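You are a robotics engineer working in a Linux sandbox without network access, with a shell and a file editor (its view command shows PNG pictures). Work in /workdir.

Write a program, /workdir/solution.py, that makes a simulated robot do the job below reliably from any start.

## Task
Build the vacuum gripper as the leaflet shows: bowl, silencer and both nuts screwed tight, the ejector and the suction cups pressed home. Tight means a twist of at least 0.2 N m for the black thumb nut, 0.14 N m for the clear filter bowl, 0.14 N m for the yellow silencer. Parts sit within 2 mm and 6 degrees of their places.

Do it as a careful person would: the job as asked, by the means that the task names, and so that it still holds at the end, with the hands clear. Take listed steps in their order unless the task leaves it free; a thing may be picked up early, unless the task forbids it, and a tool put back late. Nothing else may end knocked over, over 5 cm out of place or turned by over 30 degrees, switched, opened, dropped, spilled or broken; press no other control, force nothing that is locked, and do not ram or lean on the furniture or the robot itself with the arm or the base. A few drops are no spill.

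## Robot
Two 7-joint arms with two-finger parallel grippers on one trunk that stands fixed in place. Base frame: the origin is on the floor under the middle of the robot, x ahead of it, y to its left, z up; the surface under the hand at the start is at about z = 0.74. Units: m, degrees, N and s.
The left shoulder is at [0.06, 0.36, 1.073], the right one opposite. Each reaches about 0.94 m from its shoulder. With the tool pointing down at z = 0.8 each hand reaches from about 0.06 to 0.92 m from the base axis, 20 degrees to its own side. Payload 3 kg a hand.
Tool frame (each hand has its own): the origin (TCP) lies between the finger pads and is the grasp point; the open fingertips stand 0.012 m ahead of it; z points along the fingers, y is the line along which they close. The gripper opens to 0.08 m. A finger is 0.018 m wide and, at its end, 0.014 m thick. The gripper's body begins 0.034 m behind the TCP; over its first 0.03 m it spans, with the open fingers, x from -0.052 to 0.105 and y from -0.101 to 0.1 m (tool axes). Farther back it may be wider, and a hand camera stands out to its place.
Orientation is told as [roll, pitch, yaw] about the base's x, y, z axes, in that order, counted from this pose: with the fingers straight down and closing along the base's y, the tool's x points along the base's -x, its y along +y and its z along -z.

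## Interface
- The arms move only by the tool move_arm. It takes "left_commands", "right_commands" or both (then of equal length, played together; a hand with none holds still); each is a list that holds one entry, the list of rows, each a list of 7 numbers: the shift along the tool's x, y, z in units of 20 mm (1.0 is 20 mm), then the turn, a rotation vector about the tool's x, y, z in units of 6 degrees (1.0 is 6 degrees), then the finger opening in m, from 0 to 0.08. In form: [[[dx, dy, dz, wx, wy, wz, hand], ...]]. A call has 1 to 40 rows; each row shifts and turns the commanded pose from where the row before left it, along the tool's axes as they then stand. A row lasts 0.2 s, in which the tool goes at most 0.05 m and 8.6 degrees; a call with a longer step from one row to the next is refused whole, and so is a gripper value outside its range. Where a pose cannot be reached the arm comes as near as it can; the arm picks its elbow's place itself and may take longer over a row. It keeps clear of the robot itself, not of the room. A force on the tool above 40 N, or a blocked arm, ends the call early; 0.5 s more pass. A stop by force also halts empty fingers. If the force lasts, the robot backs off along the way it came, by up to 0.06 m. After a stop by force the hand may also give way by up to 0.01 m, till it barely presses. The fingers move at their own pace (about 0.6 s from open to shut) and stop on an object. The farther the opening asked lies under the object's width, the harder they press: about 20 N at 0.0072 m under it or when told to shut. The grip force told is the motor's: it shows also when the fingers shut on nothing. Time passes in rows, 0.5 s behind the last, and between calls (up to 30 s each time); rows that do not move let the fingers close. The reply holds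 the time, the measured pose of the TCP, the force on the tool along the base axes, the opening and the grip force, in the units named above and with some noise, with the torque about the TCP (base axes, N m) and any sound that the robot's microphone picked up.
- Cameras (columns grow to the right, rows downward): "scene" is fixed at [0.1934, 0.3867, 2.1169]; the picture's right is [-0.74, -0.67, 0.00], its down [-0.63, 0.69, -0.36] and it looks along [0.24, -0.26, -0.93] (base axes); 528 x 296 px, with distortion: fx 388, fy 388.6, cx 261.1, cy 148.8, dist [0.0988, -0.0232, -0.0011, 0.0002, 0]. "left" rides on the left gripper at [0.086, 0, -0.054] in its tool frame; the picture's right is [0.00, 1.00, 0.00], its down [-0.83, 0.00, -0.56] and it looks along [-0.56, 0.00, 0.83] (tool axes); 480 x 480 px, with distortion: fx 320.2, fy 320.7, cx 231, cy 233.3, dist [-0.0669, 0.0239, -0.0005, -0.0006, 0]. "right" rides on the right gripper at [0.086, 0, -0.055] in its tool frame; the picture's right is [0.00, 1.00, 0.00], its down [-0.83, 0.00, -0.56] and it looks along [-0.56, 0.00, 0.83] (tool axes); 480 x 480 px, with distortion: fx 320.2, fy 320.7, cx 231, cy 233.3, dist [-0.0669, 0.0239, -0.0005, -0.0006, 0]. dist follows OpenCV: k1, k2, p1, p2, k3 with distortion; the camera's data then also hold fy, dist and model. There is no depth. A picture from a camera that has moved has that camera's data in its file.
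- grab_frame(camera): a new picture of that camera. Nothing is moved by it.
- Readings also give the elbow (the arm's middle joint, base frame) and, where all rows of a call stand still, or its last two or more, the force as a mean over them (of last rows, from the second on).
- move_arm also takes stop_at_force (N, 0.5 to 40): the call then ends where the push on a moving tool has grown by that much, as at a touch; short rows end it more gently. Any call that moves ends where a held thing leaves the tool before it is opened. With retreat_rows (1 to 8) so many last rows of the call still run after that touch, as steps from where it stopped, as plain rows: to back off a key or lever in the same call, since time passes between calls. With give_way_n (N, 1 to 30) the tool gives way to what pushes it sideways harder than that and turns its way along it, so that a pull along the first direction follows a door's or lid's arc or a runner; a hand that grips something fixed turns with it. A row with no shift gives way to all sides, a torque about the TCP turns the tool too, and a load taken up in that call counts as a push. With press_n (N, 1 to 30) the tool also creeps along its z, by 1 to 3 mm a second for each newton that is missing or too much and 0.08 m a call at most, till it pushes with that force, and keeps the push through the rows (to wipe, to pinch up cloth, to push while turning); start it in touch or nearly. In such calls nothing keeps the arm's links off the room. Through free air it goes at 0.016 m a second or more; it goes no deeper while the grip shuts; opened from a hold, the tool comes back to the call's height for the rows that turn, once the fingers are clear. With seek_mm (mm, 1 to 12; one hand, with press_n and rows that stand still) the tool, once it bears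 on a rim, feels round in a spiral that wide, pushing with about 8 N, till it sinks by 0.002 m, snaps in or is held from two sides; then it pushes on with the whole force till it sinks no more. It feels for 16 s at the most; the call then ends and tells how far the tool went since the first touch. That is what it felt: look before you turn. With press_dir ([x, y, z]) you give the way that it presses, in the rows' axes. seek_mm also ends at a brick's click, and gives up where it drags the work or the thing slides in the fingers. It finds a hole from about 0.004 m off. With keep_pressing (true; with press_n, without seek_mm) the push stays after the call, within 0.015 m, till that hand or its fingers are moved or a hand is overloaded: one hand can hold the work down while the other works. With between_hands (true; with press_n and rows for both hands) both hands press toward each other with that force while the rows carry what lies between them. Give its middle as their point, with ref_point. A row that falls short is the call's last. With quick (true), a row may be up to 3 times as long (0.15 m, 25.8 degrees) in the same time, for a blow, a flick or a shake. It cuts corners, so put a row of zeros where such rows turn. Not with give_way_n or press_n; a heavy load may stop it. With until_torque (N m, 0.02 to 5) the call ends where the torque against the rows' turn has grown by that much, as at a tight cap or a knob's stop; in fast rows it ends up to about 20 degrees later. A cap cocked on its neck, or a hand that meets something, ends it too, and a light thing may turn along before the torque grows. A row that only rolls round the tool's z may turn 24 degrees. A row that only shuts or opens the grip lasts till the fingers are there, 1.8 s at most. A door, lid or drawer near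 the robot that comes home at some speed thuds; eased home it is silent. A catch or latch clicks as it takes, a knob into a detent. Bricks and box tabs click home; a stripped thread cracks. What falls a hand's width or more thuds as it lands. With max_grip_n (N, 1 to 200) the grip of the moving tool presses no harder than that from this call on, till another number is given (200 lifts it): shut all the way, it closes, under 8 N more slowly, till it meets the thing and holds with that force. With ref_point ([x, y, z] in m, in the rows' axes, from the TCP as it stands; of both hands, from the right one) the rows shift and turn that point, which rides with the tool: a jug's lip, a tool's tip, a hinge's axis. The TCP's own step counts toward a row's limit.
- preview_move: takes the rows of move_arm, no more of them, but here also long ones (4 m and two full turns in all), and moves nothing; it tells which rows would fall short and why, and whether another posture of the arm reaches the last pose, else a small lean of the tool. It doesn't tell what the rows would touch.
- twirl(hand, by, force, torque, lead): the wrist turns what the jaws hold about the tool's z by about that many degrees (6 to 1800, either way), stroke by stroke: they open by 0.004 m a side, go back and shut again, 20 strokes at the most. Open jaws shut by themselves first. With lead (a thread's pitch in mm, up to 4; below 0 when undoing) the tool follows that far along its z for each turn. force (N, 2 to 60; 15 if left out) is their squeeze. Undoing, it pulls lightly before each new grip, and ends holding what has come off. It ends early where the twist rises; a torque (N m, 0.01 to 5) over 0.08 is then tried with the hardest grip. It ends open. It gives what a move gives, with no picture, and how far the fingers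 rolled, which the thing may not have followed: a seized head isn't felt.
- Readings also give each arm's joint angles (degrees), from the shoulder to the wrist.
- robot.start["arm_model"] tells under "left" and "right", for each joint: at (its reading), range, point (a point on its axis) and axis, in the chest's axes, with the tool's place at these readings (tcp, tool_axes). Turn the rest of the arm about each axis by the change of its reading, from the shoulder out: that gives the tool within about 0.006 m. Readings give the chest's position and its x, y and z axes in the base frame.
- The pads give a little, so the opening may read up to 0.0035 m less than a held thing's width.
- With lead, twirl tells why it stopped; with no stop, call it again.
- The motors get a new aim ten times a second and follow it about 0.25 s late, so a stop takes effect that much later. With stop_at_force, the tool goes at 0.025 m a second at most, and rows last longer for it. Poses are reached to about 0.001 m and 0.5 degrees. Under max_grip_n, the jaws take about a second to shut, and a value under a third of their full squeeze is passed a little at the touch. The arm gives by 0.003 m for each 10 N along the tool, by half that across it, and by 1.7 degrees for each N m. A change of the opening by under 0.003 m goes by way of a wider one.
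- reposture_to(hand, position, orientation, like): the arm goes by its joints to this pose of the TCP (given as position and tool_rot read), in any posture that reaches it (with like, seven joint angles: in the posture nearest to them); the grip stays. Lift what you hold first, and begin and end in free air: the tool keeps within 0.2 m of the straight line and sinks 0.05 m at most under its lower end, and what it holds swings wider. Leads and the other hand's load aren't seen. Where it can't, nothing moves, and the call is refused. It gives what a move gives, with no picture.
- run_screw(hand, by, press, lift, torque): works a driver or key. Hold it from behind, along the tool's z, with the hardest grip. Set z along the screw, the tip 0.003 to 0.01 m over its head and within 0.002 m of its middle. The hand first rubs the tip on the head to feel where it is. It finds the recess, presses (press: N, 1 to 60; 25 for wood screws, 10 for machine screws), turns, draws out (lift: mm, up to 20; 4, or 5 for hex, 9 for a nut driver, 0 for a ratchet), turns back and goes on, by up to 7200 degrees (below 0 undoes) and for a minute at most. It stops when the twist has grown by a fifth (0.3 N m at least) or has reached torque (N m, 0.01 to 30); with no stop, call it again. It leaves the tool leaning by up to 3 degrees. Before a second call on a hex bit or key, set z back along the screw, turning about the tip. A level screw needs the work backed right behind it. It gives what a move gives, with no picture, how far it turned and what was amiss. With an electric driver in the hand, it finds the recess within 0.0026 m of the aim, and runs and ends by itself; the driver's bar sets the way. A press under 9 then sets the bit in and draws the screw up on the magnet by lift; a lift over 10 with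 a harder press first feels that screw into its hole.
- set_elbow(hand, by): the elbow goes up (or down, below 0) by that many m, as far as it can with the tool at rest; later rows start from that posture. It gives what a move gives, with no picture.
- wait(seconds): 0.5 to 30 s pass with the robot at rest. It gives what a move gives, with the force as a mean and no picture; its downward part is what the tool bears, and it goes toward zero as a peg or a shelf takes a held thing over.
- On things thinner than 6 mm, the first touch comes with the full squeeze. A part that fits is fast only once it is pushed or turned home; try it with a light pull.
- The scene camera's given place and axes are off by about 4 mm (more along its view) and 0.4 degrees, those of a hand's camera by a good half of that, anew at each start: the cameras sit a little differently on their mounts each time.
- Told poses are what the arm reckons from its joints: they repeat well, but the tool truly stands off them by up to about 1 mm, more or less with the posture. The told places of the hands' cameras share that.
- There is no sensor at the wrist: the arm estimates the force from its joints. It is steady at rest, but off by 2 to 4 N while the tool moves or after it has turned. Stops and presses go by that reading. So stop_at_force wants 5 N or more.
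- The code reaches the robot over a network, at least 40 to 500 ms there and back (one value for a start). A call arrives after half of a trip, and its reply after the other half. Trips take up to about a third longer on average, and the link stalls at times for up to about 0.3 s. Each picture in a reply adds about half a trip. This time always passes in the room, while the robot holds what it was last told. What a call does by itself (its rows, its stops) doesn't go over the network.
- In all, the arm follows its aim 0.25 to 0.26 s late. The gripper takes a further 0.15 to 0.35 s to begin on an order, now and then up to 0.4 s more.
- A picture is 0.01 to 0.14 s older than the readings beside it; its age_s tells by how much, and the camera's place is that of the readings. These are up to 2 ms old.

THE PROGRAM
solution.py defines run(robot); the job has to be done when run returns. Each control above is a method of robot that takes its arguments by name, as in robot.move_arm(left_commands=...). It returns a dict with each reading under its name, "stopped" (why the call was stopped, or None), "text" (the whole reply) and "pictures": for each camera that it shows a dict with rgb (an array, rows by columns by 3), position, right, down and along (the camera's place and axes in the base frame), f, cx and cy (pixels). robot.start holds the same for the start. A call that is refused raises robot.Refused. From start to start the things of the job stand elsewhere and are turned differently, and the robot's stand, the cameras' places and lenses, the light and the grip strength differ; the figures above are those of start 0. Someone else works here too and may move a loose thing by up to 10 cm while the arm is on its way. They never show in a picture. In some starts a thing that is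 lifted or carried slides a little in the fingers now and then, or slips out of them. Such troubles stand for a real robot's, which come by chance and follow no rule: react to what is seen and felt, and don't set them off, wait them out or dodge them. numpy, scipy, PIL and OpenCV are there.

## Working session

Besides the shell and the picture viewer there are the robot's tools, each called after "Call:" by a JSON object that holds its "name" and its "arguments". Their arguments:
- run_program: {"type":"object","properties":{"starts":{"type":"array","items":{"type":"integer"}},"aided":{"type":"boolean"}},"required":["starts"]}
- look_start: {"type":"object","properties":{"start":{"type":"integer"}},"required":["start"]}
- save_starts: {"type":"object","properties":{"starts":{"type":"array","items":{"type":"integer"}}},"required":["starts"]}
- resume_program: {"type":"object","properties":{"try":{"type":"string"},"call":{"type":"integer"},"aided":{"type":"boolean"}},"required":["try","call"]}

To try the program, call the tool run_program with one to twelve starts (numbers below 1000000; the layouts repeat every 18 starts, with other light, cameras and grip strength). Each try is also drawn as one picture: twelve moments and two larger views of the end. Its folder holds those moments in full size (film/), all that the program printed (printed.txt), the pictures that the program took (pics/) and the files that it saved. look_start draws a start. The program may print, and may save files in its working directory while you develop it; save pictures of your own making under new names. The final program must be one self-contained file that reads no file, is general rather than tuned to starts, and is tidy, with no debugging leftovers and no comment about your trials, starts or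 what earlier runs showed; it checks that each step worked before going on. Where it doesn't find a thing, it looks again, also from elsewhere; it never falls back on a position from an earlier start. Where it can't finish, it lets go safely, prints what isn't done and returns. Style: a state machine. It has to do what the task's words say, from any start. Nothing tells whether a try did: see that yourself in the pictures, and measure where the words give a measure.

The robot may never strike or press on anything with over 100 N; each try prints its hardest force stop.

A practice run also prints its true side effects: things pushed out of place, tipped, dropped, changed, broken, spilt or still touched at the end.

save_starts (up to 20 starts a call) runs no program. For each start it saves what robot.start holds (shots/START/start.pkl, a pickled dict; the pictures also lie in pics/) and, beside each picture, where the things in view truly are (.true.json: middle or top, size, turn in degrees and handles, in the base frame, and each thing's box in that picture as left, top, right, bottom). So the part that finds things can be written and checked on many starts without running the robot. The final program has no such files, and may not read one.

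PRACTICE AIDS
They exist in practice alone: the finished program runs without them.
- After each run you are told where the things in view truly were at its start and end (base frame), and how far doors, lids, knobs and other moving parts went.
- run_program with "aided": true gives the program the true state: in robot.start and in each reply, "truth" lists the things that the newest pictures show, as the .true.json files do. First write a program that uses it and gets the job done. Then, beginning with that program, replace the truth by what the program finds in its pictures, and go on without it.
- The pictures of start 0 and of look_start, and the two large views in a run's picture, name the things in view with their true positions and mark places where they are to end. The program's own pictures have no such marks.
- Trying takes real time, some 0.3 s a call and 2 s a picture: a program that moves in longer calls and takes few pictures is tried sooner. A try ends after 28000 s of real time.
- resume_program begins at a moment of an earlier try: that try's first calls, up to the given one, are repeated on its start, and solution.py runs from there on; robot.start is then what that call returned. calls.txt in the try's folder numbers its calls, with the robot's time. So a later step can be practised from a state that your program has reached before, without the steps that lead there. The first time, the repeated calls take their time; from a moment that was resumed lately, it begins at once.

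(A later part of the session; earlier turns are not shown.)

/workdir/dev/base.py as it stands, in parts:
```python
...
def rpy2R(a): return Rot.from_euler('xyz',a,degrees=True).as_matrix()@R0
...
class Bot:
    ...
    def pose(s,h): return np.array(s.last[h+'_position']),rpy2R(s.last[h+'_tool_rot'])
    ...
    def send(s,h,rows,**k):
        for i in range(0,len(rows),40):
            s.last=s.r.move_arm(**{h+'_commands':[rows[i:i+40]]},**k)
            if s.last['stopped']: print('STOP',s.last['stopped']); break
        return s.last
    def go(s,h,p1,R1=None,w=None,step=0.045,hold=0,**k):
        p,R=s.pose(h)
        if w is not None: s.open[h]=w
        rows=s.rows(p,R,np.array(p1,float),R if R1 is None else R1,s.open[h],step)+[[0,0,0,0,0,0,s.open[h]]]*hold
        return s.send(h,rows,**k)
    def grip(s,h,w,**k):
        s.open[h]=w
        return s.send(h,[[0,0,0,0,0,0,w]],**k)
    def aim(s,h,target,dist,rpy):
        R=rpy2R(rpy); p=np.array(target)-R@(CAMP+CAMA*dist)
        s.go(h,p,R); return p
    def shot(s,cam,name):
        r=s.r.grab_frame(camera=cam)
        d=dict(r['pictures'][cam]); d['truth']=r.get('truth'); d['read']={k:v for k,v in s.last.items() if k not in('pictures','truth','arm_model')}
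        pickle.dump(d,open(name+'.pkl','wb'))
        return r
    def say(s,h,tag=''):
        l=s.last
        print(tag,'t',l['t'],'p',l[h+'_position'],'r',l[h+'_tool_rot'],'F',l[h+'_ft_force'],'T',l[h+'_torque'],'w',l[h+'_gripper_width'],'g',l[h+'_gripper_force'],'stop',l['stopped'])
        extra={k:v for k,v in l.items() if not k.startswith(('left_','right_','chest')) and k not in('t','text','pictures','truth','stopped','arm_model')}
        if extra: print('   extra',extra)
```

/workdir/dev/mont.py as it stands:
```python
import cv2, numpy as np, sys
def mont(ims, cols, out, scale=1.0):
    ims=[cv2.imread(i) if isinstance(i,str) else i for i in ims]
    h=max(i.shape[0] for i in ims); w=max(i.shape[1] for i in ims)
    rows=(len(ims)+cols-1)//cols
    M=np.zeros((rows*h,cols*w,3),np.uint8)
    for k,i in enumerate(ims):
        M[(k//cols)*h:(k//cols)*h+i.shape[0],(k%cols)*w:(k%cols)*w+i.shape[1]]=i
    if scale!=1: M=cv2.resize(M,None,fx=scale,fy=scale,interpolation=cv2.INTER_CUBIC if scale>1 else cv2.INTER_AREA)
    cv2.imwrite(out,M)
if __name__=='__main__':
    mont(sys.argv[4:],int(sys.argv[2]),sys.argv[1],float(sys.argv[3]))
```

View /workdir/view/a.png

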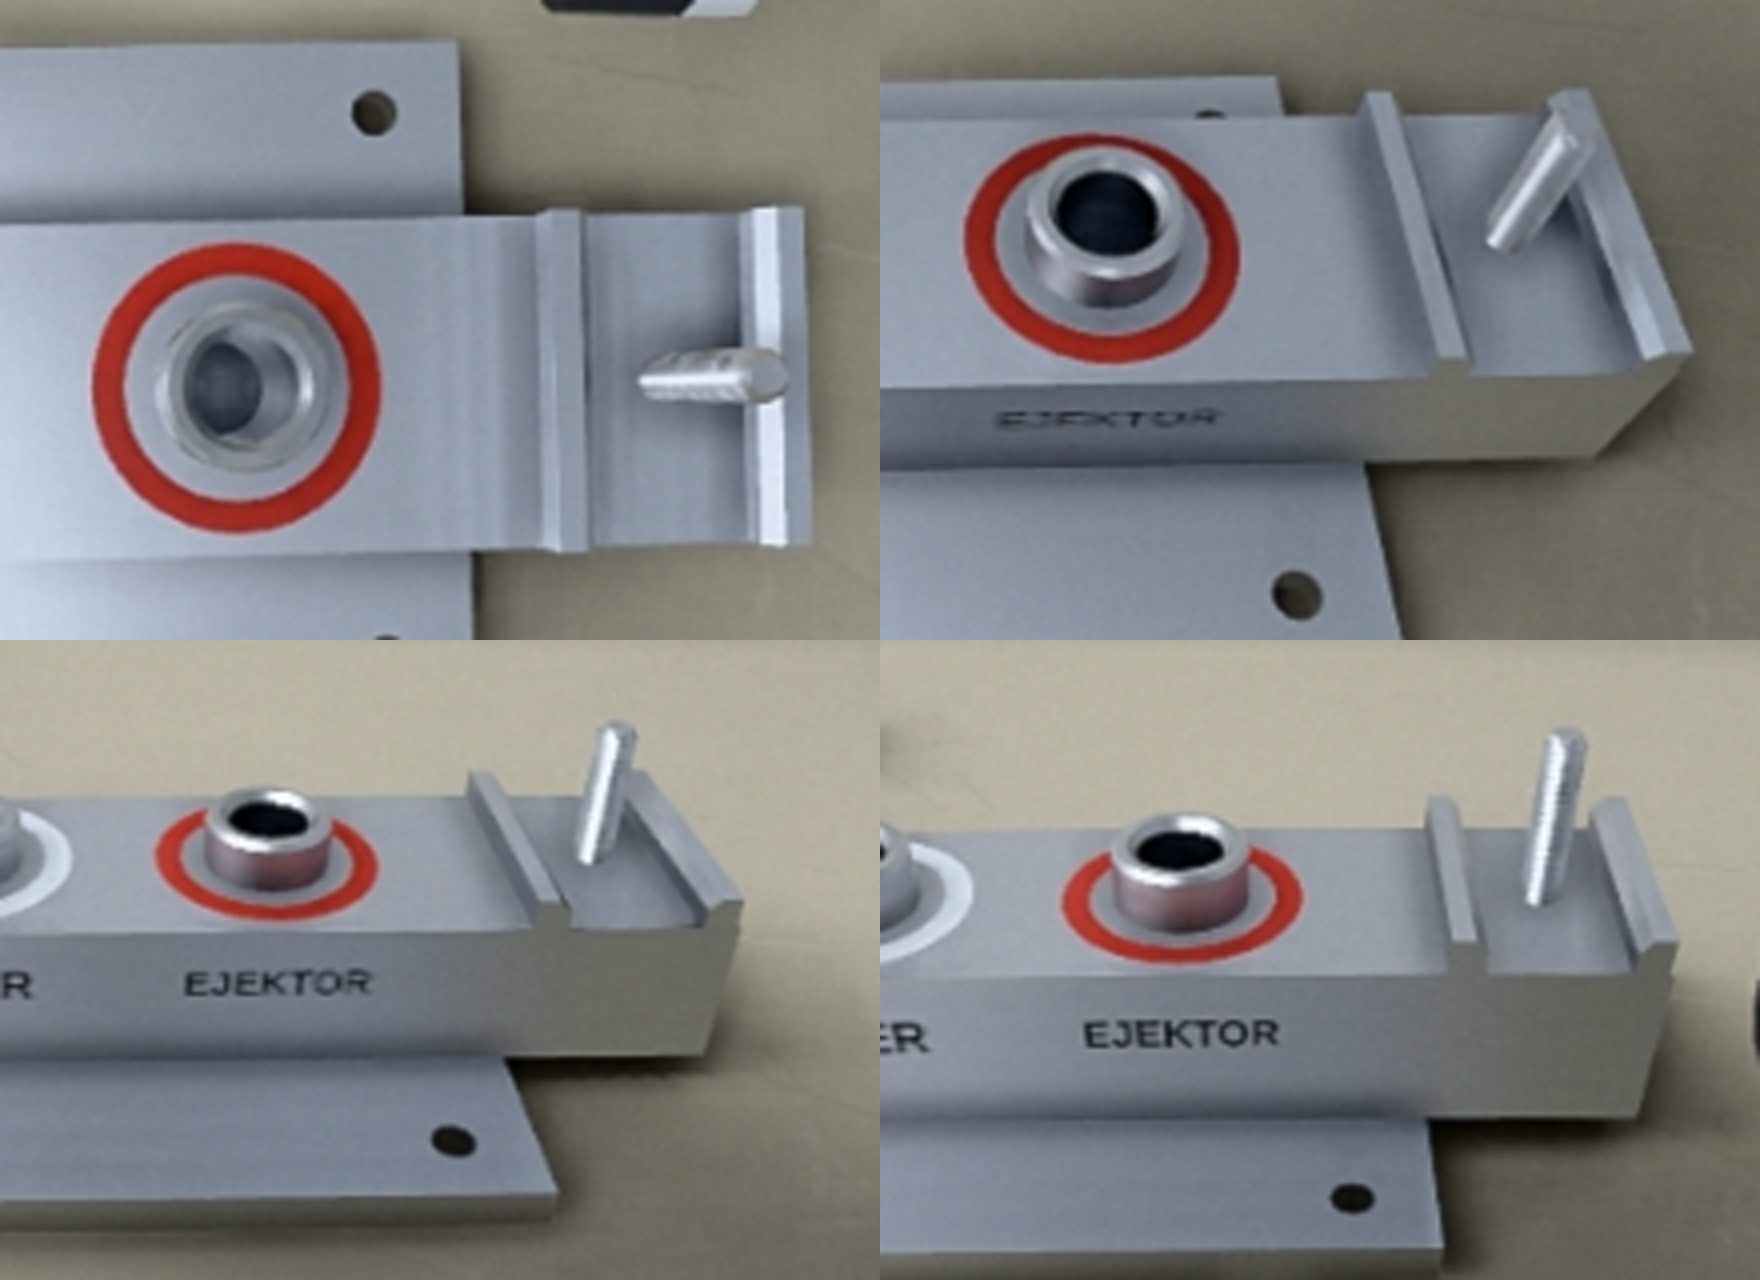

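```bash
cd /workdir; cat > dev/cam.py <<'E'
import numpy as np, cv2, pickle
class Cam:
    def __init__(s,d):
        s.rgb=d['rgb']; s.p=np.array(d['position'],float)
        M=np.array([d['right'],d['down'],d['along']],float).T
        u,_,v=np.linalg.svd(M); s.R=u@v
        s.f=np.array([d['f'],d.get('fy',d['f'])]); s.c=np.array([d['cx'],d['cy']]); s.k=np.array(d.get('dist',[0]*5),float)
        s.d=d
    def proj(s,P):
        q=(np.asarray(P)-s.p)@s.R; x=q[...,0]/q[...,2]; y=q[...,1]/q[...,2]
        k1,k2,p1,p2,k3=s.k; r=x*x+y*y; g=1+r*(k1+r*(k2+r*k3))
        return np.stack([x*g+2*p1*x*y+p2*(r+2*x*x),y*g+p1*(r+2*y*y)+2*p2*x*y],-1)*s.f+s.c
    def ray(s,uv):
        K=np.array([[s.f[0],0,s.c[0]],[0,s.f[1],s.c[1]],[0,0,1]])
        n=cv2.undistortPoints(np.asarray(uv,float).reshape(-1,1,2),K,s.k)[:,0]
        return np.c_[n,np.ones(len(n))]@s.R.T
    def at(s,uv,z):
        r=s.ray(uv); return s.p+r*((z-s.p[2])/r[:,2:3])
def tri(cams,uvs):
    A=np.zeros((3,3));b=np.zeros(3)
    for c,uv in zip(cams,uvs):
        r=c.ray([uv])[0]; r/=np.linalg.norm(r); M=np.eye(3)-np.outer(r,r); A+=M; b+=M@c.p
    return np.linalg.solve(A,b)
E
python3 - <<'E'
import sys; sys.path.insert(0,'dev')
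from cam import *; from base import *
import glob
np.set_printoptions(suppress=True,precision=4,linewidth=150)
for f in sorted(glob.glob('runs/003_start0/*.pkl')):
    d=pickle.load(open(f,'rb')); c=Cam(d)
    h=min(('left','right'),key=lambda h:np.linalg.norm(c.p-d['read'][h+'_position']))
    p=np.array(d['read'][h+'_position']);R=rpy2R(d['read'][h+'_tool_rot'])
    print(f[16:],h,(R.T@(c.p-p)*1000).round(1),Rot.from_matrix(R.T@c.R).as_euler('xyz',degrees=True).round(2))
C={n:Cam(pickle.load(open(f'runs/003_start0/{n}.pkl','rb'))) for n in('body1','body2','body3','filt1')}
O={'body1':(240,150,0,0),'body2':(240,190,880,0),'body3':(220,200,0,640),'filt1':(150,30,880,640)}
def T(**k):
    cs=[];uv=[]
    for n,(x,y) in k.items():
        o=O[n]; cs.append(C[n]); uv.append([479-(o[0]+(x-o[2]+.5)/4-.5),479-(o[1]+(y-o[3]+.5)/4-.5)])
    P=tri(cs,uv)-[0.589,0.185,0.74]; a=np.radians(-89)
    return (np.array([P[0]*np.cos(a)+P[1]*np.sin(a),-P[0]*np.sin(a)+P[1]*np.cos(a),P[2]])*1000).round(1)
print('hole',T(body2=(1297,594),body3=(453,1141),filt1=(1352,1198)))
print('ring',T(body1=(237,387),body2=(1102,245),body3=(266,860),filt1=(1182,900)))
print('neck',T(body1=(248,386),body2=(1107,212),body3=(268,817),filt1=(1180,847)))
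print('stud',T(body1=(768,374),body2=(1570,128),body3=(617,731),filt1=(1565,736)))
print('rib out near',T(body1=(812,544),body2=(1692,351),body3=(743,899),filt1=(1678,942)))
print('rib out far',T(body1=(803,207),body2=(1589,89),filt1=(1623,797)))
print('rib in near',T(body2=(1440,358),body3=(537,903),filt1=(1452,941)))
print('plate corner',T(body3=(558,1189),filt1=(1443,1247)))
print('block bottom',T(body2=(1592,456),body3=(704,1054),filt1=(1636,1116)))
E
```

```text
bar0.pkl left [ 83.9   0.7 -53.9] [-34.23   0.33  90.01]
bar1.pkl left [ 84.7   0.1 -54.2] [-34.25   0.1   90.13]
bar2.pkl left [ 84.3  -0.  -53.7] [-34.27  -0.14  90.1 ]
body0.pkl left [ 84.6  -0.3 -55. ] [-34.27   0.12  90.07]
body1.pkl left [ 84.5  -0.3 -54.6] [-34.25   0.14  90.07]
body2.pkl left [ 84.3  -0.2 -54.3] [-34.23   0.04  90.09]
body3.pkl left [ 84.7  -0.  -53.5] [-34.07   0.07  90.11]
body4.pkl left [ 85.6  -1.3 -54.4] [-34.25  -0.06  90.19]
bowl0.pkl right [ 85.7  -0.2 -55.1] [-34.23   0.11  89.98]
bowl1.pkl right [ 85.8  -0.1 -55. ] [-34.19   0.04  90.05]
bowl2.pkl right [ 85.1   0.3 -54.9] [-34.16   0.01  90.1 ]
cup0.pkl right [ 85.6  -0.  -55. ] [-34.27   0.07  90.05]
cup1.pkl right [ 85.8  -0.3 -55.4] [-34.39   0.13  90.13]
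cup2.pkl right [ 85.3   0.2 -55. ] [-34.19   0.08  90.09]
ej0.pkl right [ 85.8   0.1 -54.8] [-34.24   0.18  90.11]
ej1.pkl right [ 85.8   0.4 -55.2] [-34.22   0.04  90.06]
ej2.pkl right [ 85.1  -0.4 -55.1] [-34.22  -0.04  90.14]
filt0.pkl left [ 84.6  -0.2 -54.7] [-34.24   0.07  90.07]
filt1.pkl left [ 84.6  -0.5 -54.3] [-34.21   0.09  90.11]
filt2.pkl left [ 85.1   0.4 -54.2] [-34.22   0.04  90.17]
leaf0.pkl left [ 84.9  -0.4 -53.5] [-34.26  -0.    90.1 ]
leaf1.pkl left [ 84.8  -0.1 -52.8] [-34.29   0.08  90.12]
leaf2.pkl left [ 85.1  -1.2 -53.3] [-34.17  -0.18  90.29]
leaf3.pkl left [ 85.1  -1.  -53.6] [-34.24  -0.09  90.27]
leaf4.pkl left [ 84.7  -0.7 -53.7] [-34.27  -0.    90.13]
leaf5.pkl left [ 84.8  -0.2 -54.3] [-34.22   0.02  90.14]
leaf6.pkl left [ 84.3   0.3 -54.1] [-34.28  -0.03  90.08]
leaf7.pkl left [ 84.5   1.4 -53.6] [-34.19   0.16  90.02]
leaf8.pkl left [ 84.5   0.5 -53.9] [-34.23  -0.05  90.11]
leaf9.pkl left [ 84.6   0.3 -53.6] [-34.32  -0.04  90.09]
nut0.pkl left [ 84.   -0.1 -54.7] [-34.18   0.29  89.87]
nut1.pkl left [ 84.1  -0.  -54.2] [-34.14   0.06  90.15]
nut2.pkl left [ 84.8   0.4 -53.6] [-34.17  -0.02  90.06]
sil0.pkl right [ 85.6   0.3 -55.4] [-34.22   0.1   90.13]
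sil1.pkl right [ 85.6   0.6 -55.2] [-34.25   0.06  90.05]
sil2.pkl right [ 85.   -0.5 -54.7] [-34.24   0.03  90.11]
hole [ 48.8 -37.    5.6]
ring [24.7  1.1 29.4]
neck [24.6  1.1 37.2]
stud [76.9  1.4 52.1]
rib out near [ 92.2 -19.   34.9]
rib out far [92.5 21.2 34.8]
rib in near [ 61.7 -18.8  34.5]
plate corner [ 62.2 -43.4   2.4]
block bottom [ 93.2 -19.1   5.6]
```

```bash
cd /workdir; cat dev/base.py > solution.py; cat >> solution.py <<'E'
def run(robot):
    b=Bot(robot); h='left'
    def W(s=0.5):
        b.last=robot.wait(seconds=s)
    for step in(0.045,0.02):
        for y in (0.3,0.18):
            b.go(h,[0.55,y,0.95],rpy2R([0,0,0]),step=step); b.say(h,'go')
            for i in range(4):
                W(); b.say(h,'   wait')
    for i in range(4):
        b.send(h,[[0,(-1)**i*2.4,0,0,0,0,0.08]]*2); b.say(h,'rel')
    W(2); b.say(h)
    for i in range(3):
        b.send(h,[[0,0.015,0,0,0,0,0.08]]); b.say(h,'0.3mm')
    k=0
    for yaw in(-90,-45,0,45,90,135):
        for pitch,d in((0,0.19),(25,0.17)):
            b.aim(h,[0.589,0.185,0.775],d,[0,pitch,yaw]); W(1.5); b.say(h); print(b.last['left_joint angles']); b.shot(h,'body%02d'%k); k+=1
    b.go(h,[0.45,0.55,0.95],rpy2R([0,0,60]))
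    for w in(0.08,0.06,0.04,0.026,0.012,0.0):
        b.grip(h,w); b.say(h); b.shot(h,'fing%02d'%round(w*1000))
    b.grip(h,0.08)
    b.go('right',[0.5,-0.05,0.9],rpy2R([60,0,0]))
    b.aim(h,[0.5,-0.03,0.865],0.15,[0,10,-90]); W(1); b.say(h); b.shot(h,'pad0')
    b.aim(h,[0.5,-0.03,0.865],0.15,[0,-20,-60]); W(1); b.say(h); b.shot(h,'pad1')
    print(robot.preview_move(left_commands=[[[-30,0,0,0,0,0,0.08]]]))
E
```

```text
(no output)
```

Call:
{"name": "run_program", "arguments": {"starts": [0], "aided": true}}

```text
start 0: the program ran to its end; ended at 109 s after 86 calls; force stops 1, the hardest at 54 N; side effects: none; picture: runs/004_start0/film.png
truly, at the start (base frame, m): silver gripper body middle [0.589, 0.185, 0.766], turned -89.0 degrees; red cross bar middle [0.542, 0.331, 0.753], turned 78.0 degrees; red cross bar middle [0.679, 0.443, 0.753], turned -176.0 degrees; white filter element middle [0.485, 0.147, 0.764], turned 67.0 degrees; black thumb nut middle [0.606, 0.461, 0.748], turned 112.0 degrees; blue suction cup middle [0.508, -0.289, 0.752], turned 179.0 degrees; blue suction cup middle [0.696, 0.26, 0.752], turned -85.0 degrees; blue suction cup middle [0.747, -0.082, 0.752], turned 41.0 degrees; blue suction cup middle [0.557, -0.127, 0.752], turned -106.0 degrees; red ejector cartridge middle [0.463, -0.108, 0.764], turned 88.0 degrees; clear filter bowl middle [0.503, -0.104, 0.758], turned -110.0 degrees; yellow silencer middle [0.69, -0.124, 0.763], turned -147.0 degrees; black cartridge stand middle [0.555, -0.01, 0.749], turned -90.0 degrees; leaflet middle [0.881, 0.168, 0.873], turned -92.0 degrees
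truly, at the end (base frame, m): silver gripper body middle [0.589, 0.185, 0.766], turned -89.0 degrees; red cross bar middle [0.542, 0.331, 0.753], turned 78.0 degrees; red cross bar middle [0.679, 0.443, 0.753], turned -176.0 degrees; white filter element middle [0.485, 0.147, 0.764], turned 67.0 degrees; black thumb nut middle [0.606, 0.461, 0.748], turned 112.0 degrees; black thumb nut middle [0.354, 0.236, 0.748], turned -39.0 degrees; blue suction cup middle [0.508, -0.289, 0.752], turned 179.0 degrees; blue suction cup middle [0.696, 0.26, 0.752], turned -85.0 degrees; blue suction cup middle [0.747, -0.082, 0.752], turned 41.0 degrees; blue suction cup middle [0.557, -0.127, 0.752], turned -106.0 degrees; red ejector cartridge middle [0.463, -0.108, 0.764], turned 88.0 degrees; clear filter bowl middle [0.503, -0.104, 0.758], turned -110.0 degrees; yellow silencer middle [0.69, -0.124, 0.763], turned -147.0 degrees; black cartridge stand middle [0.555, -0.01, 0.749], turned -90.0 degrees; leaflet middle [0.881, 0.168, 0.873], turned -92.0 degrees
 None
   extra {'stops so far': '1, the hardest at 54 N'}
{'stopped': None, 'text': 'left hand would fall short: row 1 (row 1: the arm would meet the other arm; short by 0.46 m and 0.0 degrees; no clear posture reaches the last pose from here)', 'left hand would fall short': 'row 1 (row 1: the arm would meet the other arm; short by 0.46 m and 0.0 degrees; no clear posture reaches the last pose from here)', 'truth': [{'name': 'silver gripper body', 'centre': [0.589, 0.185, 0.766], 'size': [0.184, 0.096, 0.053], 'yaw': -89.0, 'tilt': 0, 'foot_top_z': [0.74, 0.793]}, {'name': 'red cross bar', 'centre': [0.542, 0.331, 0.753], 'size': [0.02, 0.14, 0.027], 'yaw': 78.0, 'tilt': 0, 'foot_top_z': [0.74, 0.767]}, {'name': 'red cross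 bar', 'centre': [0.679, 0.443, 0.753], 'size': [0.02, 0.14, 0.027], 'yaw': -176.0, 'tilt': 0, 'foot_top_z': [0.74, 0.767]}, {'name': 'white filter element', 'centre': [0.485, 0.147, 0.764], 'size': [0.012, 0.012, 0.048], 'yaw': 67.0, 'tilt': 0, 'foot_top_z': [0.74, 0.788]}, {'name': 'black thumb nut', 'centre': [0.606, 0.461, 0.748], 'size': [0.025, 0.025, 0.016], 'yaw': 112.0, 'tilt': 0, 'foot_top_z': [0.74, 0.756]}, {'name': 'blue suction cup', 'centre': [0.508, -0.289, 0.752], 'size': [0.03, 0.03, 0.024], 'yaw': 179.0, 'tilt': 0, 'foot_top_z': [0.74, 0.764]}, {'name': 'blue suction cup', 'centre': [0.696, 0.26, 0.752], 'size': [0.03, 0.03, 0.024], 'yaw': -85.0, 'tilt': 0, 'foot_top_z': [0.74, 0.764]}, {'name': 'blue suction cup', 'centre': [0.747, -0.082, 0.752], 'size': [0.03, 0.03, 0.024], 'yaw': 41.0, 'tilt': 0, 'foot_top_z': [0.74, 0.764]}, {'name': 'blue suction cup', 'centre': [0.557, -0.127, 0.752], 'size': [0.03, 0.03, 0.024], 'yaw': -106.0, 'tilt': 0, 'foot_top_z': [0.74, 0.764]}, {'name': 'red ejector cartridge', 'centre': [0.463, -0.108, 0.764], 'size': [0.012, 0.012, 0.048], 'yaw': 88.0, 'tilt': 0, 'foot_top_z': [0.74, 0.788]}, {'name': 'clear filter bowl', 'centre': [0.503, -0.104, 0.758], 'size': [0.026, 0.026, 0.036], 'yaw': -110.0, 'tilt': 0, 'foot_top_z': [0.74, 0.776]}, {'name': 'yellow silencer', 'centre': [0.69, -0.124, 0.763], 'size': [0.026, 0.026, 0.046], 'yaw': -147.0, 'tilt': 0, 'foot_top_z': [0.74, 0.786]}, {'name': 'black cartridge stand', 'centre': [0.555, -0.01, 0.749], 'size': [0.05, 0.096, 0.018], 'yaw': -90.0, 'tilt': 0, 'foot_top_z': [0.74, 0.758]}, {'name': 'leaflet', 'centre': [0.881, 0.168, 0.873], 'size': [0.42, 0.193, 0.265], 'yaw': -92.0, 'tilt': 0, 'foot_top_z': [0.74, 1.005]}], 'pictures': {}}
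```

```bash
cd /workdir; cut -c1-220 runs/004_start0/printed.txt | grep -v extra; python3 - <<'E'
import pickle,cv2,sys
sys.path.insert(0,'dev')
from mont import mont
L=lambda n: pickle.load(open(f'runs/004_start0/{n}.pkl','rb'))['rgb'][::-1,::-1,::-1].copy()
mont([L(f'body{i:02d}') for i in range(12)],4,'view/a.png',1)
mont([L(n) for n in 'fing80 fing60 fing40 fing26 fing12 fing00 pad0 pad1'.split()],4,'view/b.png',1)
E
```

```text
go t 1.4 p [0.55, 0.3002, 0.9504] r [-0.1, 0.1, 0.0] F [-0.5, -1.1, 1.8] T [0.18, 0.13, 0.03] w 0.0799 g 0.1 stop None
   wait t 2.5 p [0.55, 0.2999, 0.9504] r [0.1, 0.1, 0.0] F [0.5, -1.5, -0.1] T [0.21, 0.31, -0.05] w 0.0799 g 0.0 stop None
   wait t 3.7 p [0.55, 0.2999, 0.9504] r [0.1, 0.1, 0.0] F [0.9, -1.6, -0.1] T [0.23, 0.41, -0.05] w 0.0799 g 0.0 stop None
   wait t 4.8 p [0.55, 0.2999, 0.9504] r [0.1, 0.1, 0.0] F [0.8, -1.4, -0.4] T [0.2, 0.39, -0.04] w 0.0799 g 0.0 stop None
   wait t 6.0 p [0.55, 0.2999, 0.9504] r [0.1, 0.1, 0.0] F [0.6, -1.2, -0.1] T [0.18, 0.36, -0.02] w 0.0799 g 0.0 stop None
go t 7.3 p [0.5494, 0.1796, 0.9497] r [0.3, 0.1, 0.1] F [-0.4, -2.0, -0.2] T [0.26, 0.27, 0.05] w 0.0799 g 0.1 stop None
   wait t 8.4 p [0.5496, 0.1794, 0.9499] r [0.1, 0.1, 0.0] F [0.8, -2.0, 0.4] T [0.31, 0.37, -0.05] w 0.0799 g 0.1 stop None
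   wait t 9.5 p [0.5496, 0.1794, 0.9499] r [0.1, 0.1, 0.0] F [0.6, -1.6, 0.5] T [0.25, 0.33, -0.09] w 0.0799 g 0.0 stop None
   wait t 10.7 p [0.5496, 0.1794, 0.9499] r [0.1, 0.1, 0.0] F [1.1, -1.6, 0.2] T [0.2, 0.33, -0.11] w 0.0799 g 0.0 stop None
   wait t 11.8 p [0.5496, 0.1794, 0.9499] r [0.1, 0.1, 0.0] F [0.3, -1.9, 0.2] T [0.26, 0.23, -0.13] w 0.0799 g 0.1 stop None
go t 13.8 p [0.5502, 0.2999, 0.9498] r [0.0, 0.1, 0.0] F [-1.3, -2.4, -0.2] T [0.25, -0.04, 0.12] w 0.0799 g 0.0 stop None
   wait t 15.0 p [0.5506, 0.2997, 0.9497] r [-0.2, -0.1, 0.0] F [-1.7, -1.9, 1.2] T [0.21, -0.12, 0.21] w 0.0799 g 0.0 stop None
   wait t 16.1 p [0.5506, 0.2998, 0.9497] r [-0.2, -0.1, 0.0] F [-1.1, -1.2, 1.6] T [0.13, -0.1, 0.22] w 0.0799 g 0.1 stop None
   wait t 17.3 p [0.5506, 0.2998, 0.9497] r [-0.2, -0.1, 0.0] F [-1.1, -1.1, 1.2] T [0.13, -0.13, 0.26] w 0.0799 g 0.0 stop None
   wait t 18.4 p [0.5506, 0.2998, 0.9497] r [-0.2, -0.1, 0.0] F [-1.3, -1.3, 1.4] T [0.13, -0.18, 0.23] w 0.0799 g 0.0 stop None
go t 20.3 p [0.5501, 0.1802, 0.9498] r [-0.1, -0.1, 0.1] F [1.8, -0.4, -1.2] T [0.13, 0.34, 0.15] w 0.0799 g 0.1 stop None
   wait t 21.4 p [0.5497, 0.1798, 0.9499] r [-0.2, -0.2, 0.0] F [1.2, -1.4, -1.9] T [0.18, 0.36, 0.19] w 0.0799 g 0.1 stop None
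   wait t 22.6 p [0.5497, 0.1798, 0.9498] r [-0.2, -0.2, 0.0] F [1.5, -1.7, -2.0] T [0.23, 0.39, 0.14] w 0.0799 g 0.0 stop None
   wait t 23.7 p [0.5497, 0.1798, 0.9499] r [-0.2, -0.2, 0.0] F [1.5, -1.6, -2.3] T [0.24, 0.35, 0.07] w 0.0799 g 0.1 stop None
   wait t 24.8 p [0.5497, 0.1798, 0.9498] r [-0.2, -0.2, 0.0] F [1.6, -1.3, -2.4] T [0.2, 0.39, 0.09] w 0.0799 g 0.0 stop None
rel t 25.9 p [0.5496, 0.2764, 0.9497] r [-0.4, -0.2, -0.1] F [1.0, -1.9, 0.3] T [0.17, 0.25, 0.21] w 0.0799 g 0.2 stop None
rel t 27.1 p [0.5499, 0.1795, 0.9499] r [0.0, -0.2, 0.1] F [0.1, 0.8, 2.5] T [-0.02, 0.23, 0.05] w 0.0799 g 0.1 stop None
rel t 28.2 p [0.5495, 0.2761, 0.9502] r [-0.2, -0.2, 0.0] F [-0.7, -1.5, 0.6] T [0.15, 0.09, 0.0] w 0.0799 g 0.1 stop None
rel t 29.2 p [0.5501, 0.1802, 0.9492] r [0.2, -0.1, 0.1] F [-1.8, -0.7, 0.9] T [0.21, -0.08, -0.05] w 0.0799 g 0.1 stop None
 t 31.9 p [0.5501, 0.1801, 0.9493] r [0.0, -0.1, 0.1] F [0.1, -0.5, -0.1] T [0.08, 0.09, 0.14] w 0.0799 g 0.1 stop None
0.3mm t 32.8 p [0.5501, 0.1801, 0.9493] r [0.0, -0.1, 0.1] F [-0.4, -0.5, 0.2] T [0.06, 0.05, 0.1] w 0.0799 g 0.1 stop None
0.3mm t 33.6 p [0.5501, 0.1801, 0.9493] r [0.0, -0.1, 0.1] F [-0.7, -0.9, -0.1] T [0.14, 0.01, 0.11] w 0.0799 g 0.0 stop None
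0.3mm t 34.5 p [0.5493, 0.181, 0.9497] r [0.0, -0.1, 0.1] F [0.4, -1.5, 1.3] T [0.23, 0.25, 0.09] w 0.0799 g 0.1 stop None
 t 39.7 p [0.5897, 0.2054, 0.8781] r [-0.2, 0.2, -89.9] F [1.6, -1.0, 1.5] T [0.38, 0.27, 0.18] w 0.0799 g 0.1 stop None
[3.0, 18.0, 13.2, 126.7, -7.1, 36.1, -68.6]
 t 43.5 p [0.589, 0.1574, 0.8576] r [0.4, 24.6, -90.2] F [-0.8, -1.9, 3.8] T [0.3, -0.05, 0.18] w 0.0799 g 0.1 stop None
[20.8, 26.8, 5.9, 114.3, -31.0, 54.6, -42.2]
 t 47.9 p [0.5748, 0.1992, 0.8773] r [0.0, 0.2, -44.8] F [0.3, -2.1, 0.5] T [0.61, 0.04, 0.13] w 0.0799 g 0.1 stop None
[10.3, 16.1, 6.9, 129.5, -3.5, 34.8, -25.0]
 t 51.7 p [0.6081, 0.1657, 0.8567] r [-0.1, 25.1, -45.0] F [1.5, -0.6, 4.5] T [-0.04, 0.06, 0.26] w 0.0799 g 0.1 stop None
[18.6, 34.7, 4.3, 99.1, -12.4, 70.3, -15.6]
 t 56.4 p [0.5683, 0.1847, 0.8782] r [0.1, 0.1, 0.0] F [-0.5, -1.5, -1.4] T [0.13, -0.02, 0.14] w 0.0799 g 0.0 stop None
[18.4, 15.7, 0.7, 129.8, -0.5, 34.7, 19.4]
 t 60.2 p [0.617, 0.1853, 0.8565] r [0.1, 24.8, -0.1] F [0.4, -2.9, 1.5] T [0.19, 0.17, -0.02] w 0.0799 g 0.1 stop None
[13.6, 35.4, 2.2, 97.7, 5.4, 71.0, 12.7]
 t 64.6 p [0.5745, 0.1698, 0.8783] r [-0.2, 0.1, 44.9] F [-1.5, 0.1, 0.1] T [-0.2, 0.08, -0.09] w 0.0799 g 0.1 stop None
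[26.5, 17.0, -6.1, 127.8, 3.5, 35.1, 62.7]
 t 68.4 p [0.6079, 0.2049, 0.8568] r [0.2, 25.2, 45.2] F [-1.4, -1.0, -1.2] T [-0.03, 0.02, 0.04] w 0.0799 g 0.1 stop None
[12.3, 28.6, -2.0, 110.7, 25.3, 58.4, 38.8]
 t 72.8 p [0.5894, 0.1645, 0.8781] r [-0.4, 0.1, 90.1] F [-0.1, -2.7, -2.9] T [-0.04, 0.2, 0.02] w 0.0799 g 0.0 stop None
[35.8, 19.8, -15.4, 124.5, 8.6, 36.3, 104.5]
 t 76.5 p [0.5888, 0.2129, 0.8575] r [0.5, 24.7, 90.1] F [1.3, 1.7, -1.0] T [-0.3, 0.3, -0.19] w 0.0799 g 0.0 stop None
[14.0, 20.0, -2.1, 127.6, 45.3, 36.4, 64.0]
 t 81.1 p [0.6041, 0.1705, 0.8776] r [-0.2, 0.2, 135.3] F [0.3, -1.5, -3.9] T [-0.02, 0.23, -0.06] w 0.0799 g 0.0 stop None
[82.6, 48.4, -68.1, 117.8, 56.7, 56.0, 118.9]
 t 84.8 p [0.5696, 0.2045, 0.8568] r [0.3, 24.8, 135.0] F [-0.8, -2.3, -3.0] T [-0.02, 0.11, 0.08] w 0.0799 g 0.1 stop None
[80.3, 33.4, -60.9, 134.6, 91.3, 35.0, 82.6]
 t 88.5 p [0.4494, 0.5505, 0.9499] r [-0.1, 0.1, 59.9] F [0.2, -1.4, -0.1] T [-0.08, 0.29, 0.01] w 0.0799 g 0.2 stop None
 t 90.0 p [0.4495, 0.5505, 0.95] r [-0.1, 0.1, 59.9] F [-0.4, -1.1, -0.1] T [-0.07, 0.24, 0.02] w 0.0599 g 0.0 stop None
 t 91.2 p [0.4495, 0.5505, 0.95] r [-0.1, 0.1, 59.9] F [-0.3, -1.3, 0.4] T [-0.08, 0.23, 0.03] w 0.04 g 0.1 stop None
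 t 92.6 p [0.4495, 0.5505, 0.95] r [-0.1, 0.1, 59.9] F [-0.3, -0.9, 0.5] T [-0.1, 0.27, 0.02] w 0.0259 g 0.1 stop None
 t 94.1 p [0.4495, 0.5505, 0.95] r [-0.1, 0.1, 59.9] F [-0.6, -1.1, -0.1] T [-0.05, 0.21, 0.0] w 0.0119 g 0.0 stop None
 t 95.5 p [0.4495, 0.5505, 0.95] r [-0.1, 0.1, 59.9] F [-0.8, -1.5, 0.1] T [-0.02, 0.18, -0.02] w 0.0 g 15.9 stop None
STOP stopped in row 19 (right hand): the force on the tool passed its limit at 54 N (the readings are from after the stop) (hand on the other arm); the commanded pose is now the measured one
 t 105.5 p [0.505, 0.0063, 0.9319] r [0.2, 8.0, -80.2] F [-0.9, -0.5, 3.4] T [0.24, -0.11, 0.37] w 0.0794 g 0.0 stop None
 t 109.0 p [0.4896, -0.0107, 0.9314] r [0.1, -19.5, -60.0] F [-1.8, -0.8, 1.7] T [0.31, -0.11, 0.25] w 0.0794 g 0.0 stop None
{'stopped': None, 'text': 'left hand would fall short: row 1 (row 1: the arm would meet the other arm; short by 0.46 m and 0.0 degrees; no clear posture reaches the last pose from here)', 'left hand would fall short': 'r
```

View /workdir/view/a.png

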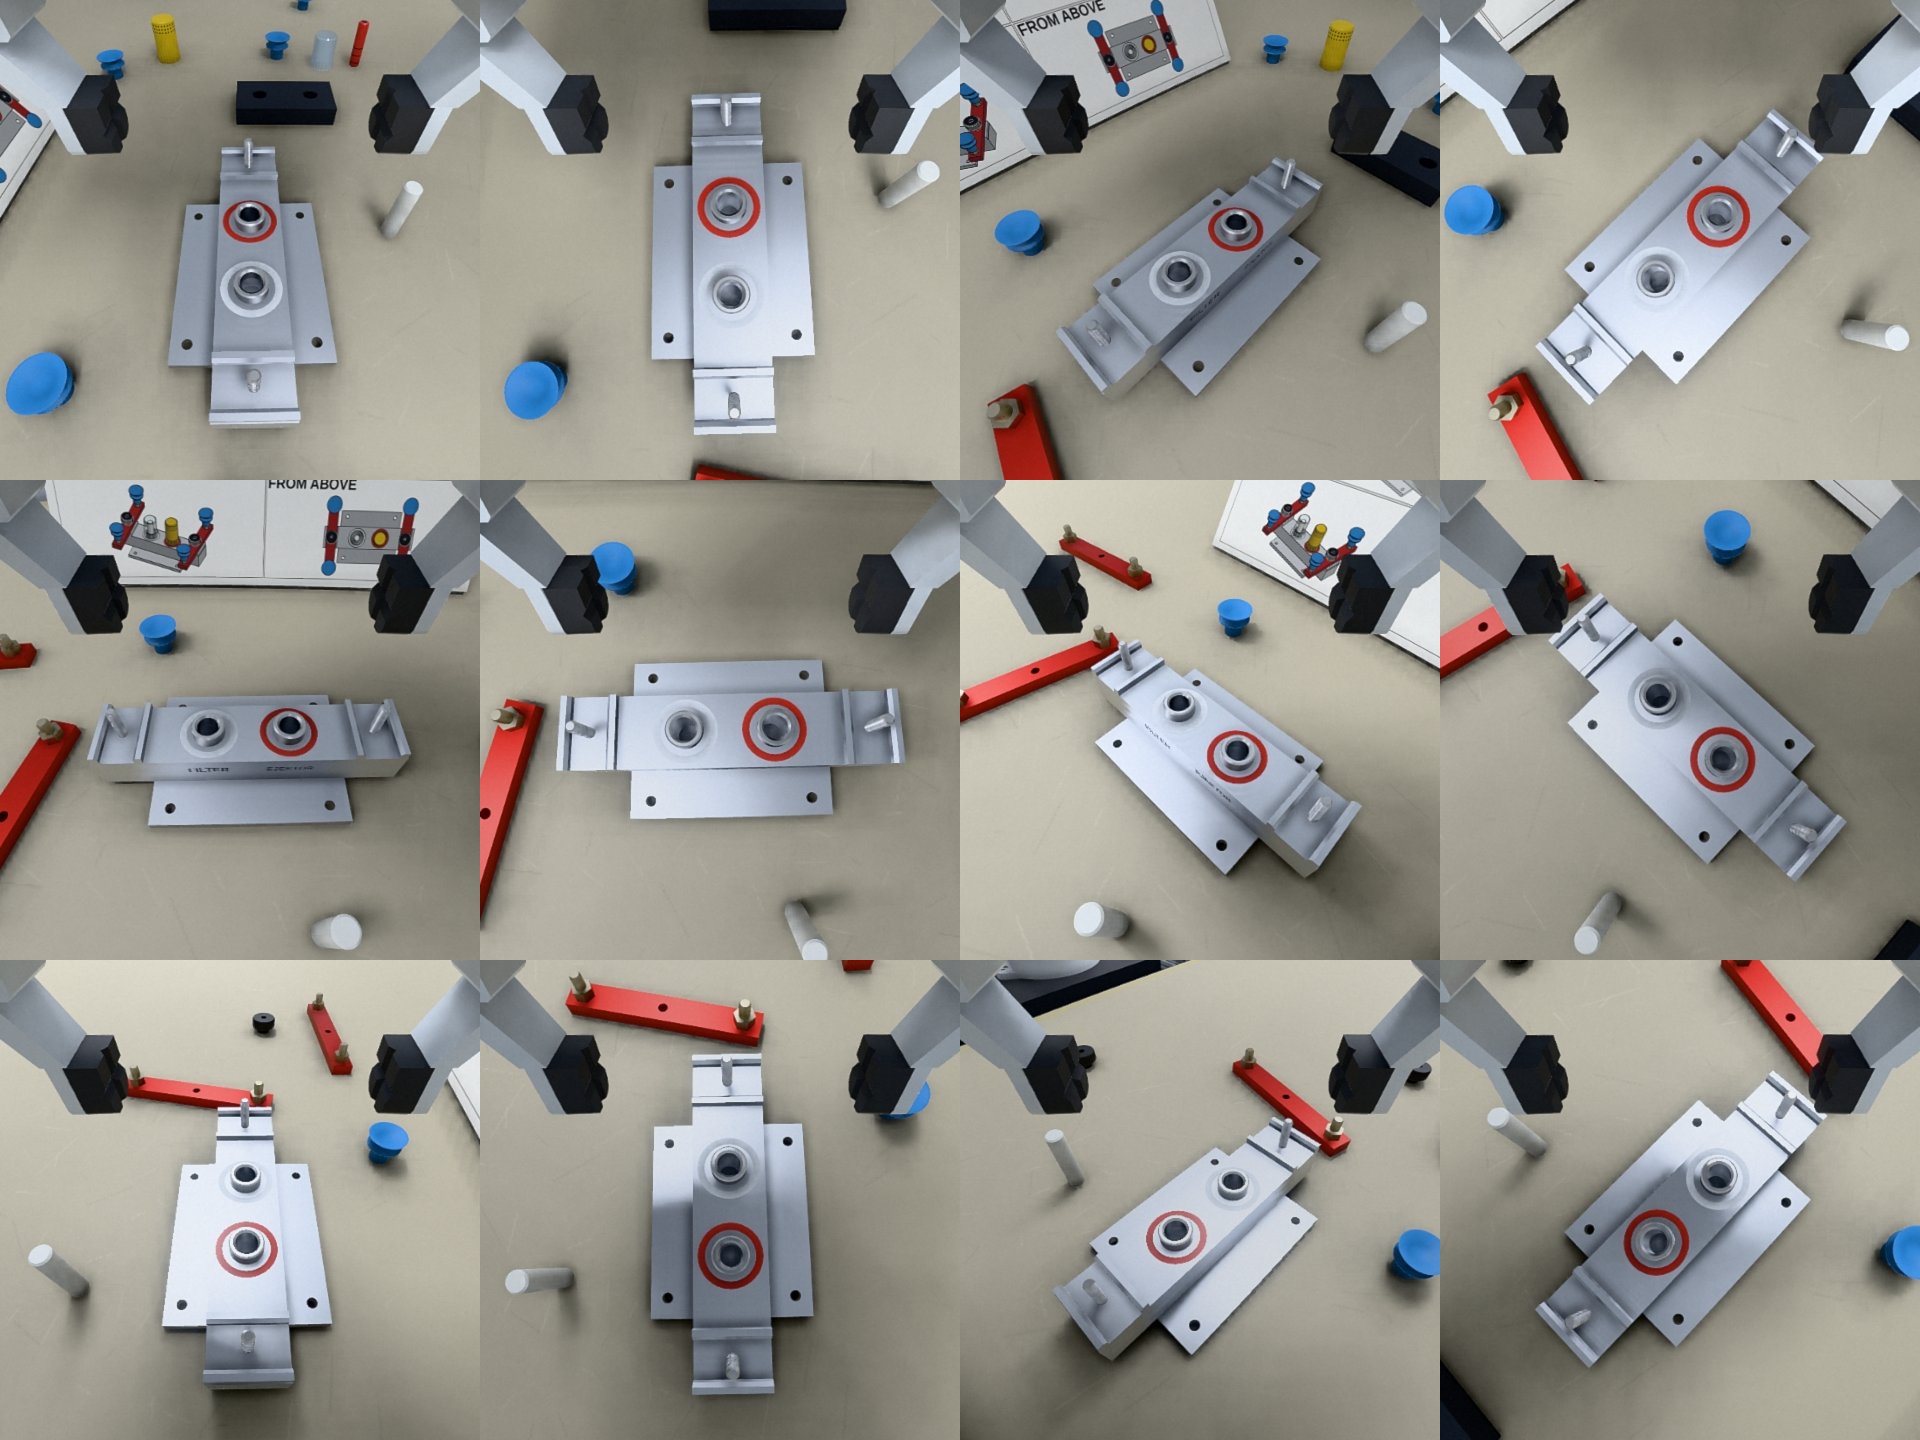

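View /workdir/view/b.png

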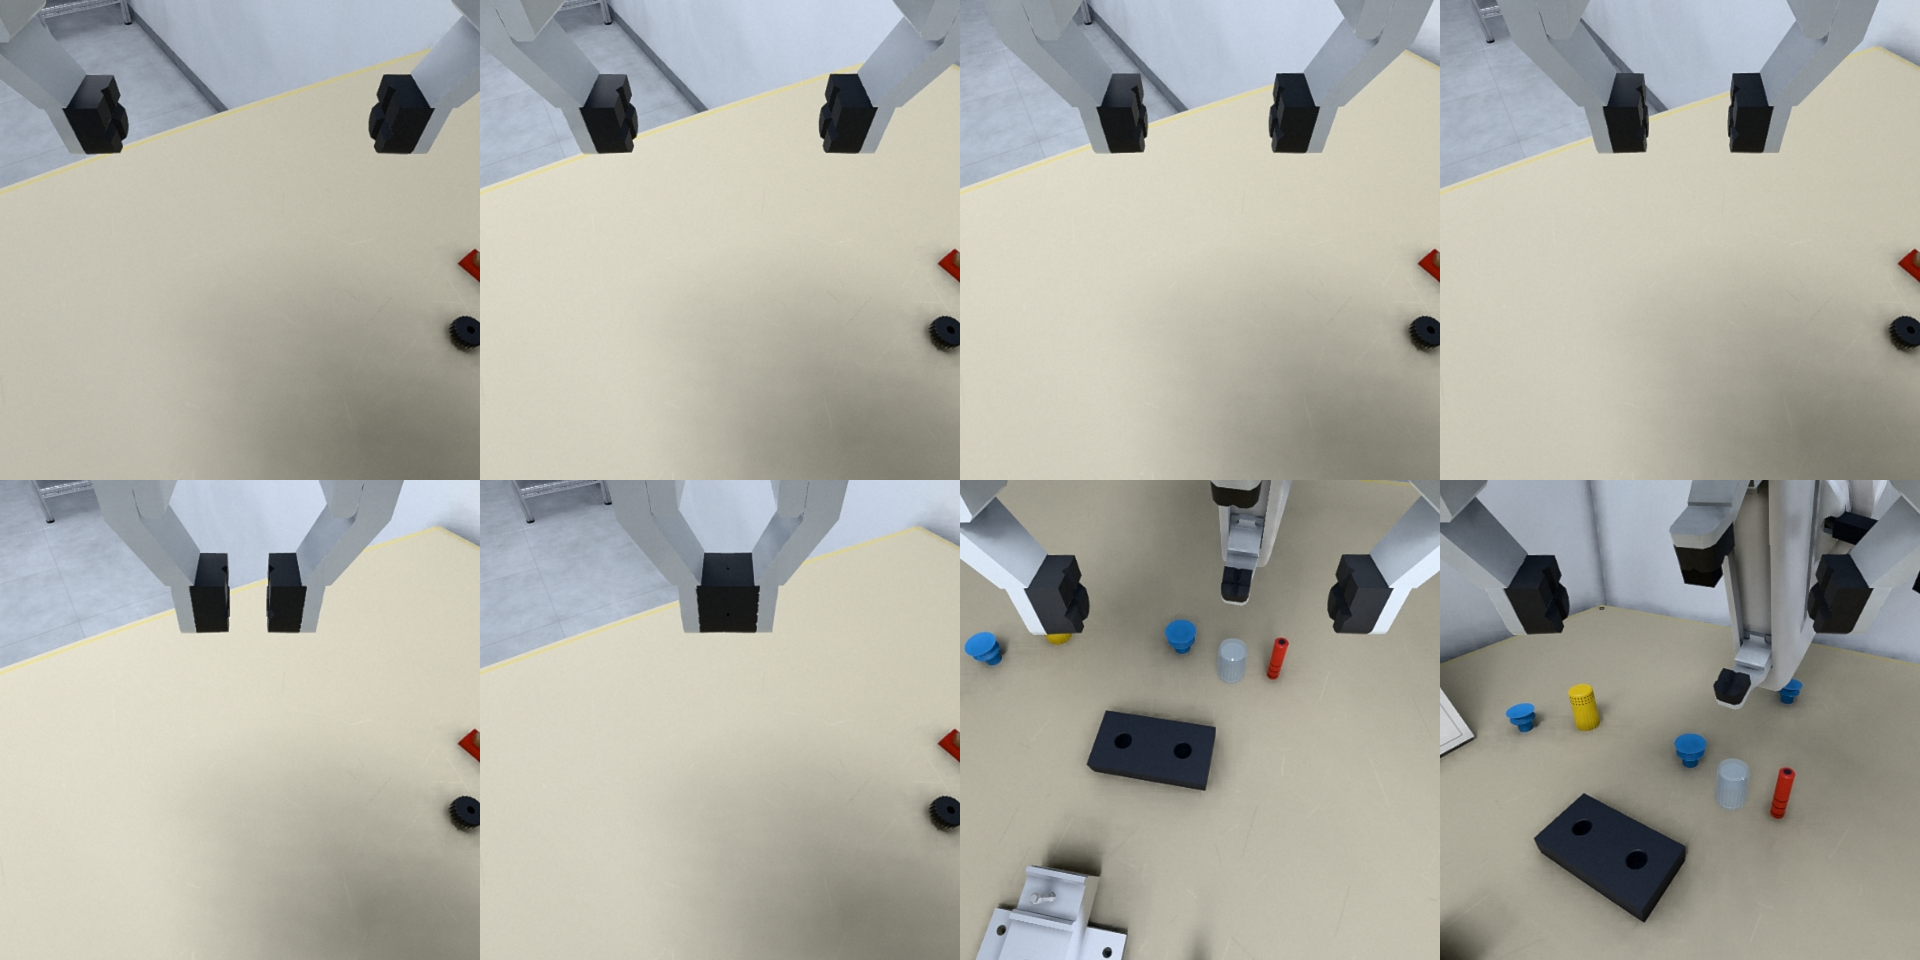

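```bash
cd /workdir; cat > dev/base2.py <<'E'
class B2(Bot):
    def __init__(s,robot):
        super().__init__(robot)
        s.cmd={h:s.pose(h) for h in('left','right')}
    def go(s,h,p1,R1=None,w=None,step=0.04,hold=0,**k):
        p,R=s.cmd[h]; R1=R if R1 is None else R1; p1=np.array(p1,float)
        if w is not None: s.open[h]=w
        rows=s.rows(p,R,p1,R1,s.open[h],step)+[[0,0,0,0,0,0,s.open[h]]]*hold
        s.send(h,rows,**k)
        s.cmd[h]=s.pose(h) if s.last['stopped'] or 'press_n' in k or 'give_way_n' in k else (p1,R1)
    def dz(s,h,d,**k): s.go(h,s.cmd[h][0]+[0,0,d],**k)
    def toz(s,h,z,**k): s.go(h,[*s.cmd[h][0][:2],z],**k)
    def things(s,name,cam='left'):
        r=s.r.grab_frame(camera=cam)
        return [t for t in r['truth'] if any(n in t['name'] for n in name.split())]
    def show(s,name,cam='left'):
        for t in s.things(name,cam): print('      TRUE',t['name'],t['centre'],t['yaw'],t['tilt'],t['foot_top_z'],{k:v for k,v in t.items() if k not in('name','centre','size','yaw','tilt','foot_top_z','box')})
    def twirl(s,h,**k):
        s.last=s.r.twirl(hand=h,**k); s.cmd[h]=s.pose(h); s.open[h]=s.last[h+'_gripper_width']; s.say(h,'twirl %s'%k)
    def pick(s,h,xy,z,yaw,w,f=20):
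        s.go(h,[*xy,0.87],rpy2R([0,0,yaw]),w=w); s.toz(h,z,step=0.02,hold=2); s.grip(h,0,max_grip_n=f); s.say(h,'grip'); s.toz(h,0.87,step=0.02); s.say(h,'lift')
def onbody(t,x,y=0):
    a=np.radians(t['yaw']); return np.array(t['centre'][:2])+[x*np.cos(a)-y*np.sin(a),x*np.sin(a)+y*np.cos(a)]
E
cat dev/base.py dev/base2.py > solution.py; cat >> solution.py <<'E'
def run(robot):
    b=B2(robot); h='left'
    T=lambda n:[t for t in robot.start['truth'] if n in t['name']]
    body=T('body')[0]
    b.go('right',[0.45,-0.4,1.0])
    b.pick(h,T('element')[0]['centre'][:2],0.784,-20,0.035); b.show('element')
    b.go(h,[*onbody(body,-0.024),0.85],rpy2R([0,0,body['yaw']+90])); b.toz(h,0.826,step=0.01,hold=2); b.say(h,'hover'); b.show('element body')
    b.toz(h,0.79,step=0.002,stop_at_force=8); b.say(h,'in'); b.show('element body')
    b.grip(h,0.03); b.toz(h,0.87); b.show('element body')
    b.pick(h,T('bowl')[0]['centre'][:2],0.772,-20,0.045); b.show('bowl')
    b.go(h,[*onbody(body,-0.024),0.86],rpy2R([0,0,body['yaw']+90])); b.toz(h,0.84,step=0.01,hold=2); b.say(h,'hover'); b.show('bowl body')
    b.toz(h,0.80,step=0.002,stop_at_force=6); b.say(h,'in'); b.show('bowl body')
    for i in range(4):
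        b.twirl(h,by=360,force=15,torque=0.18,lead=1.5); b.show('bowl body')
E
```

```text
(no output)
```

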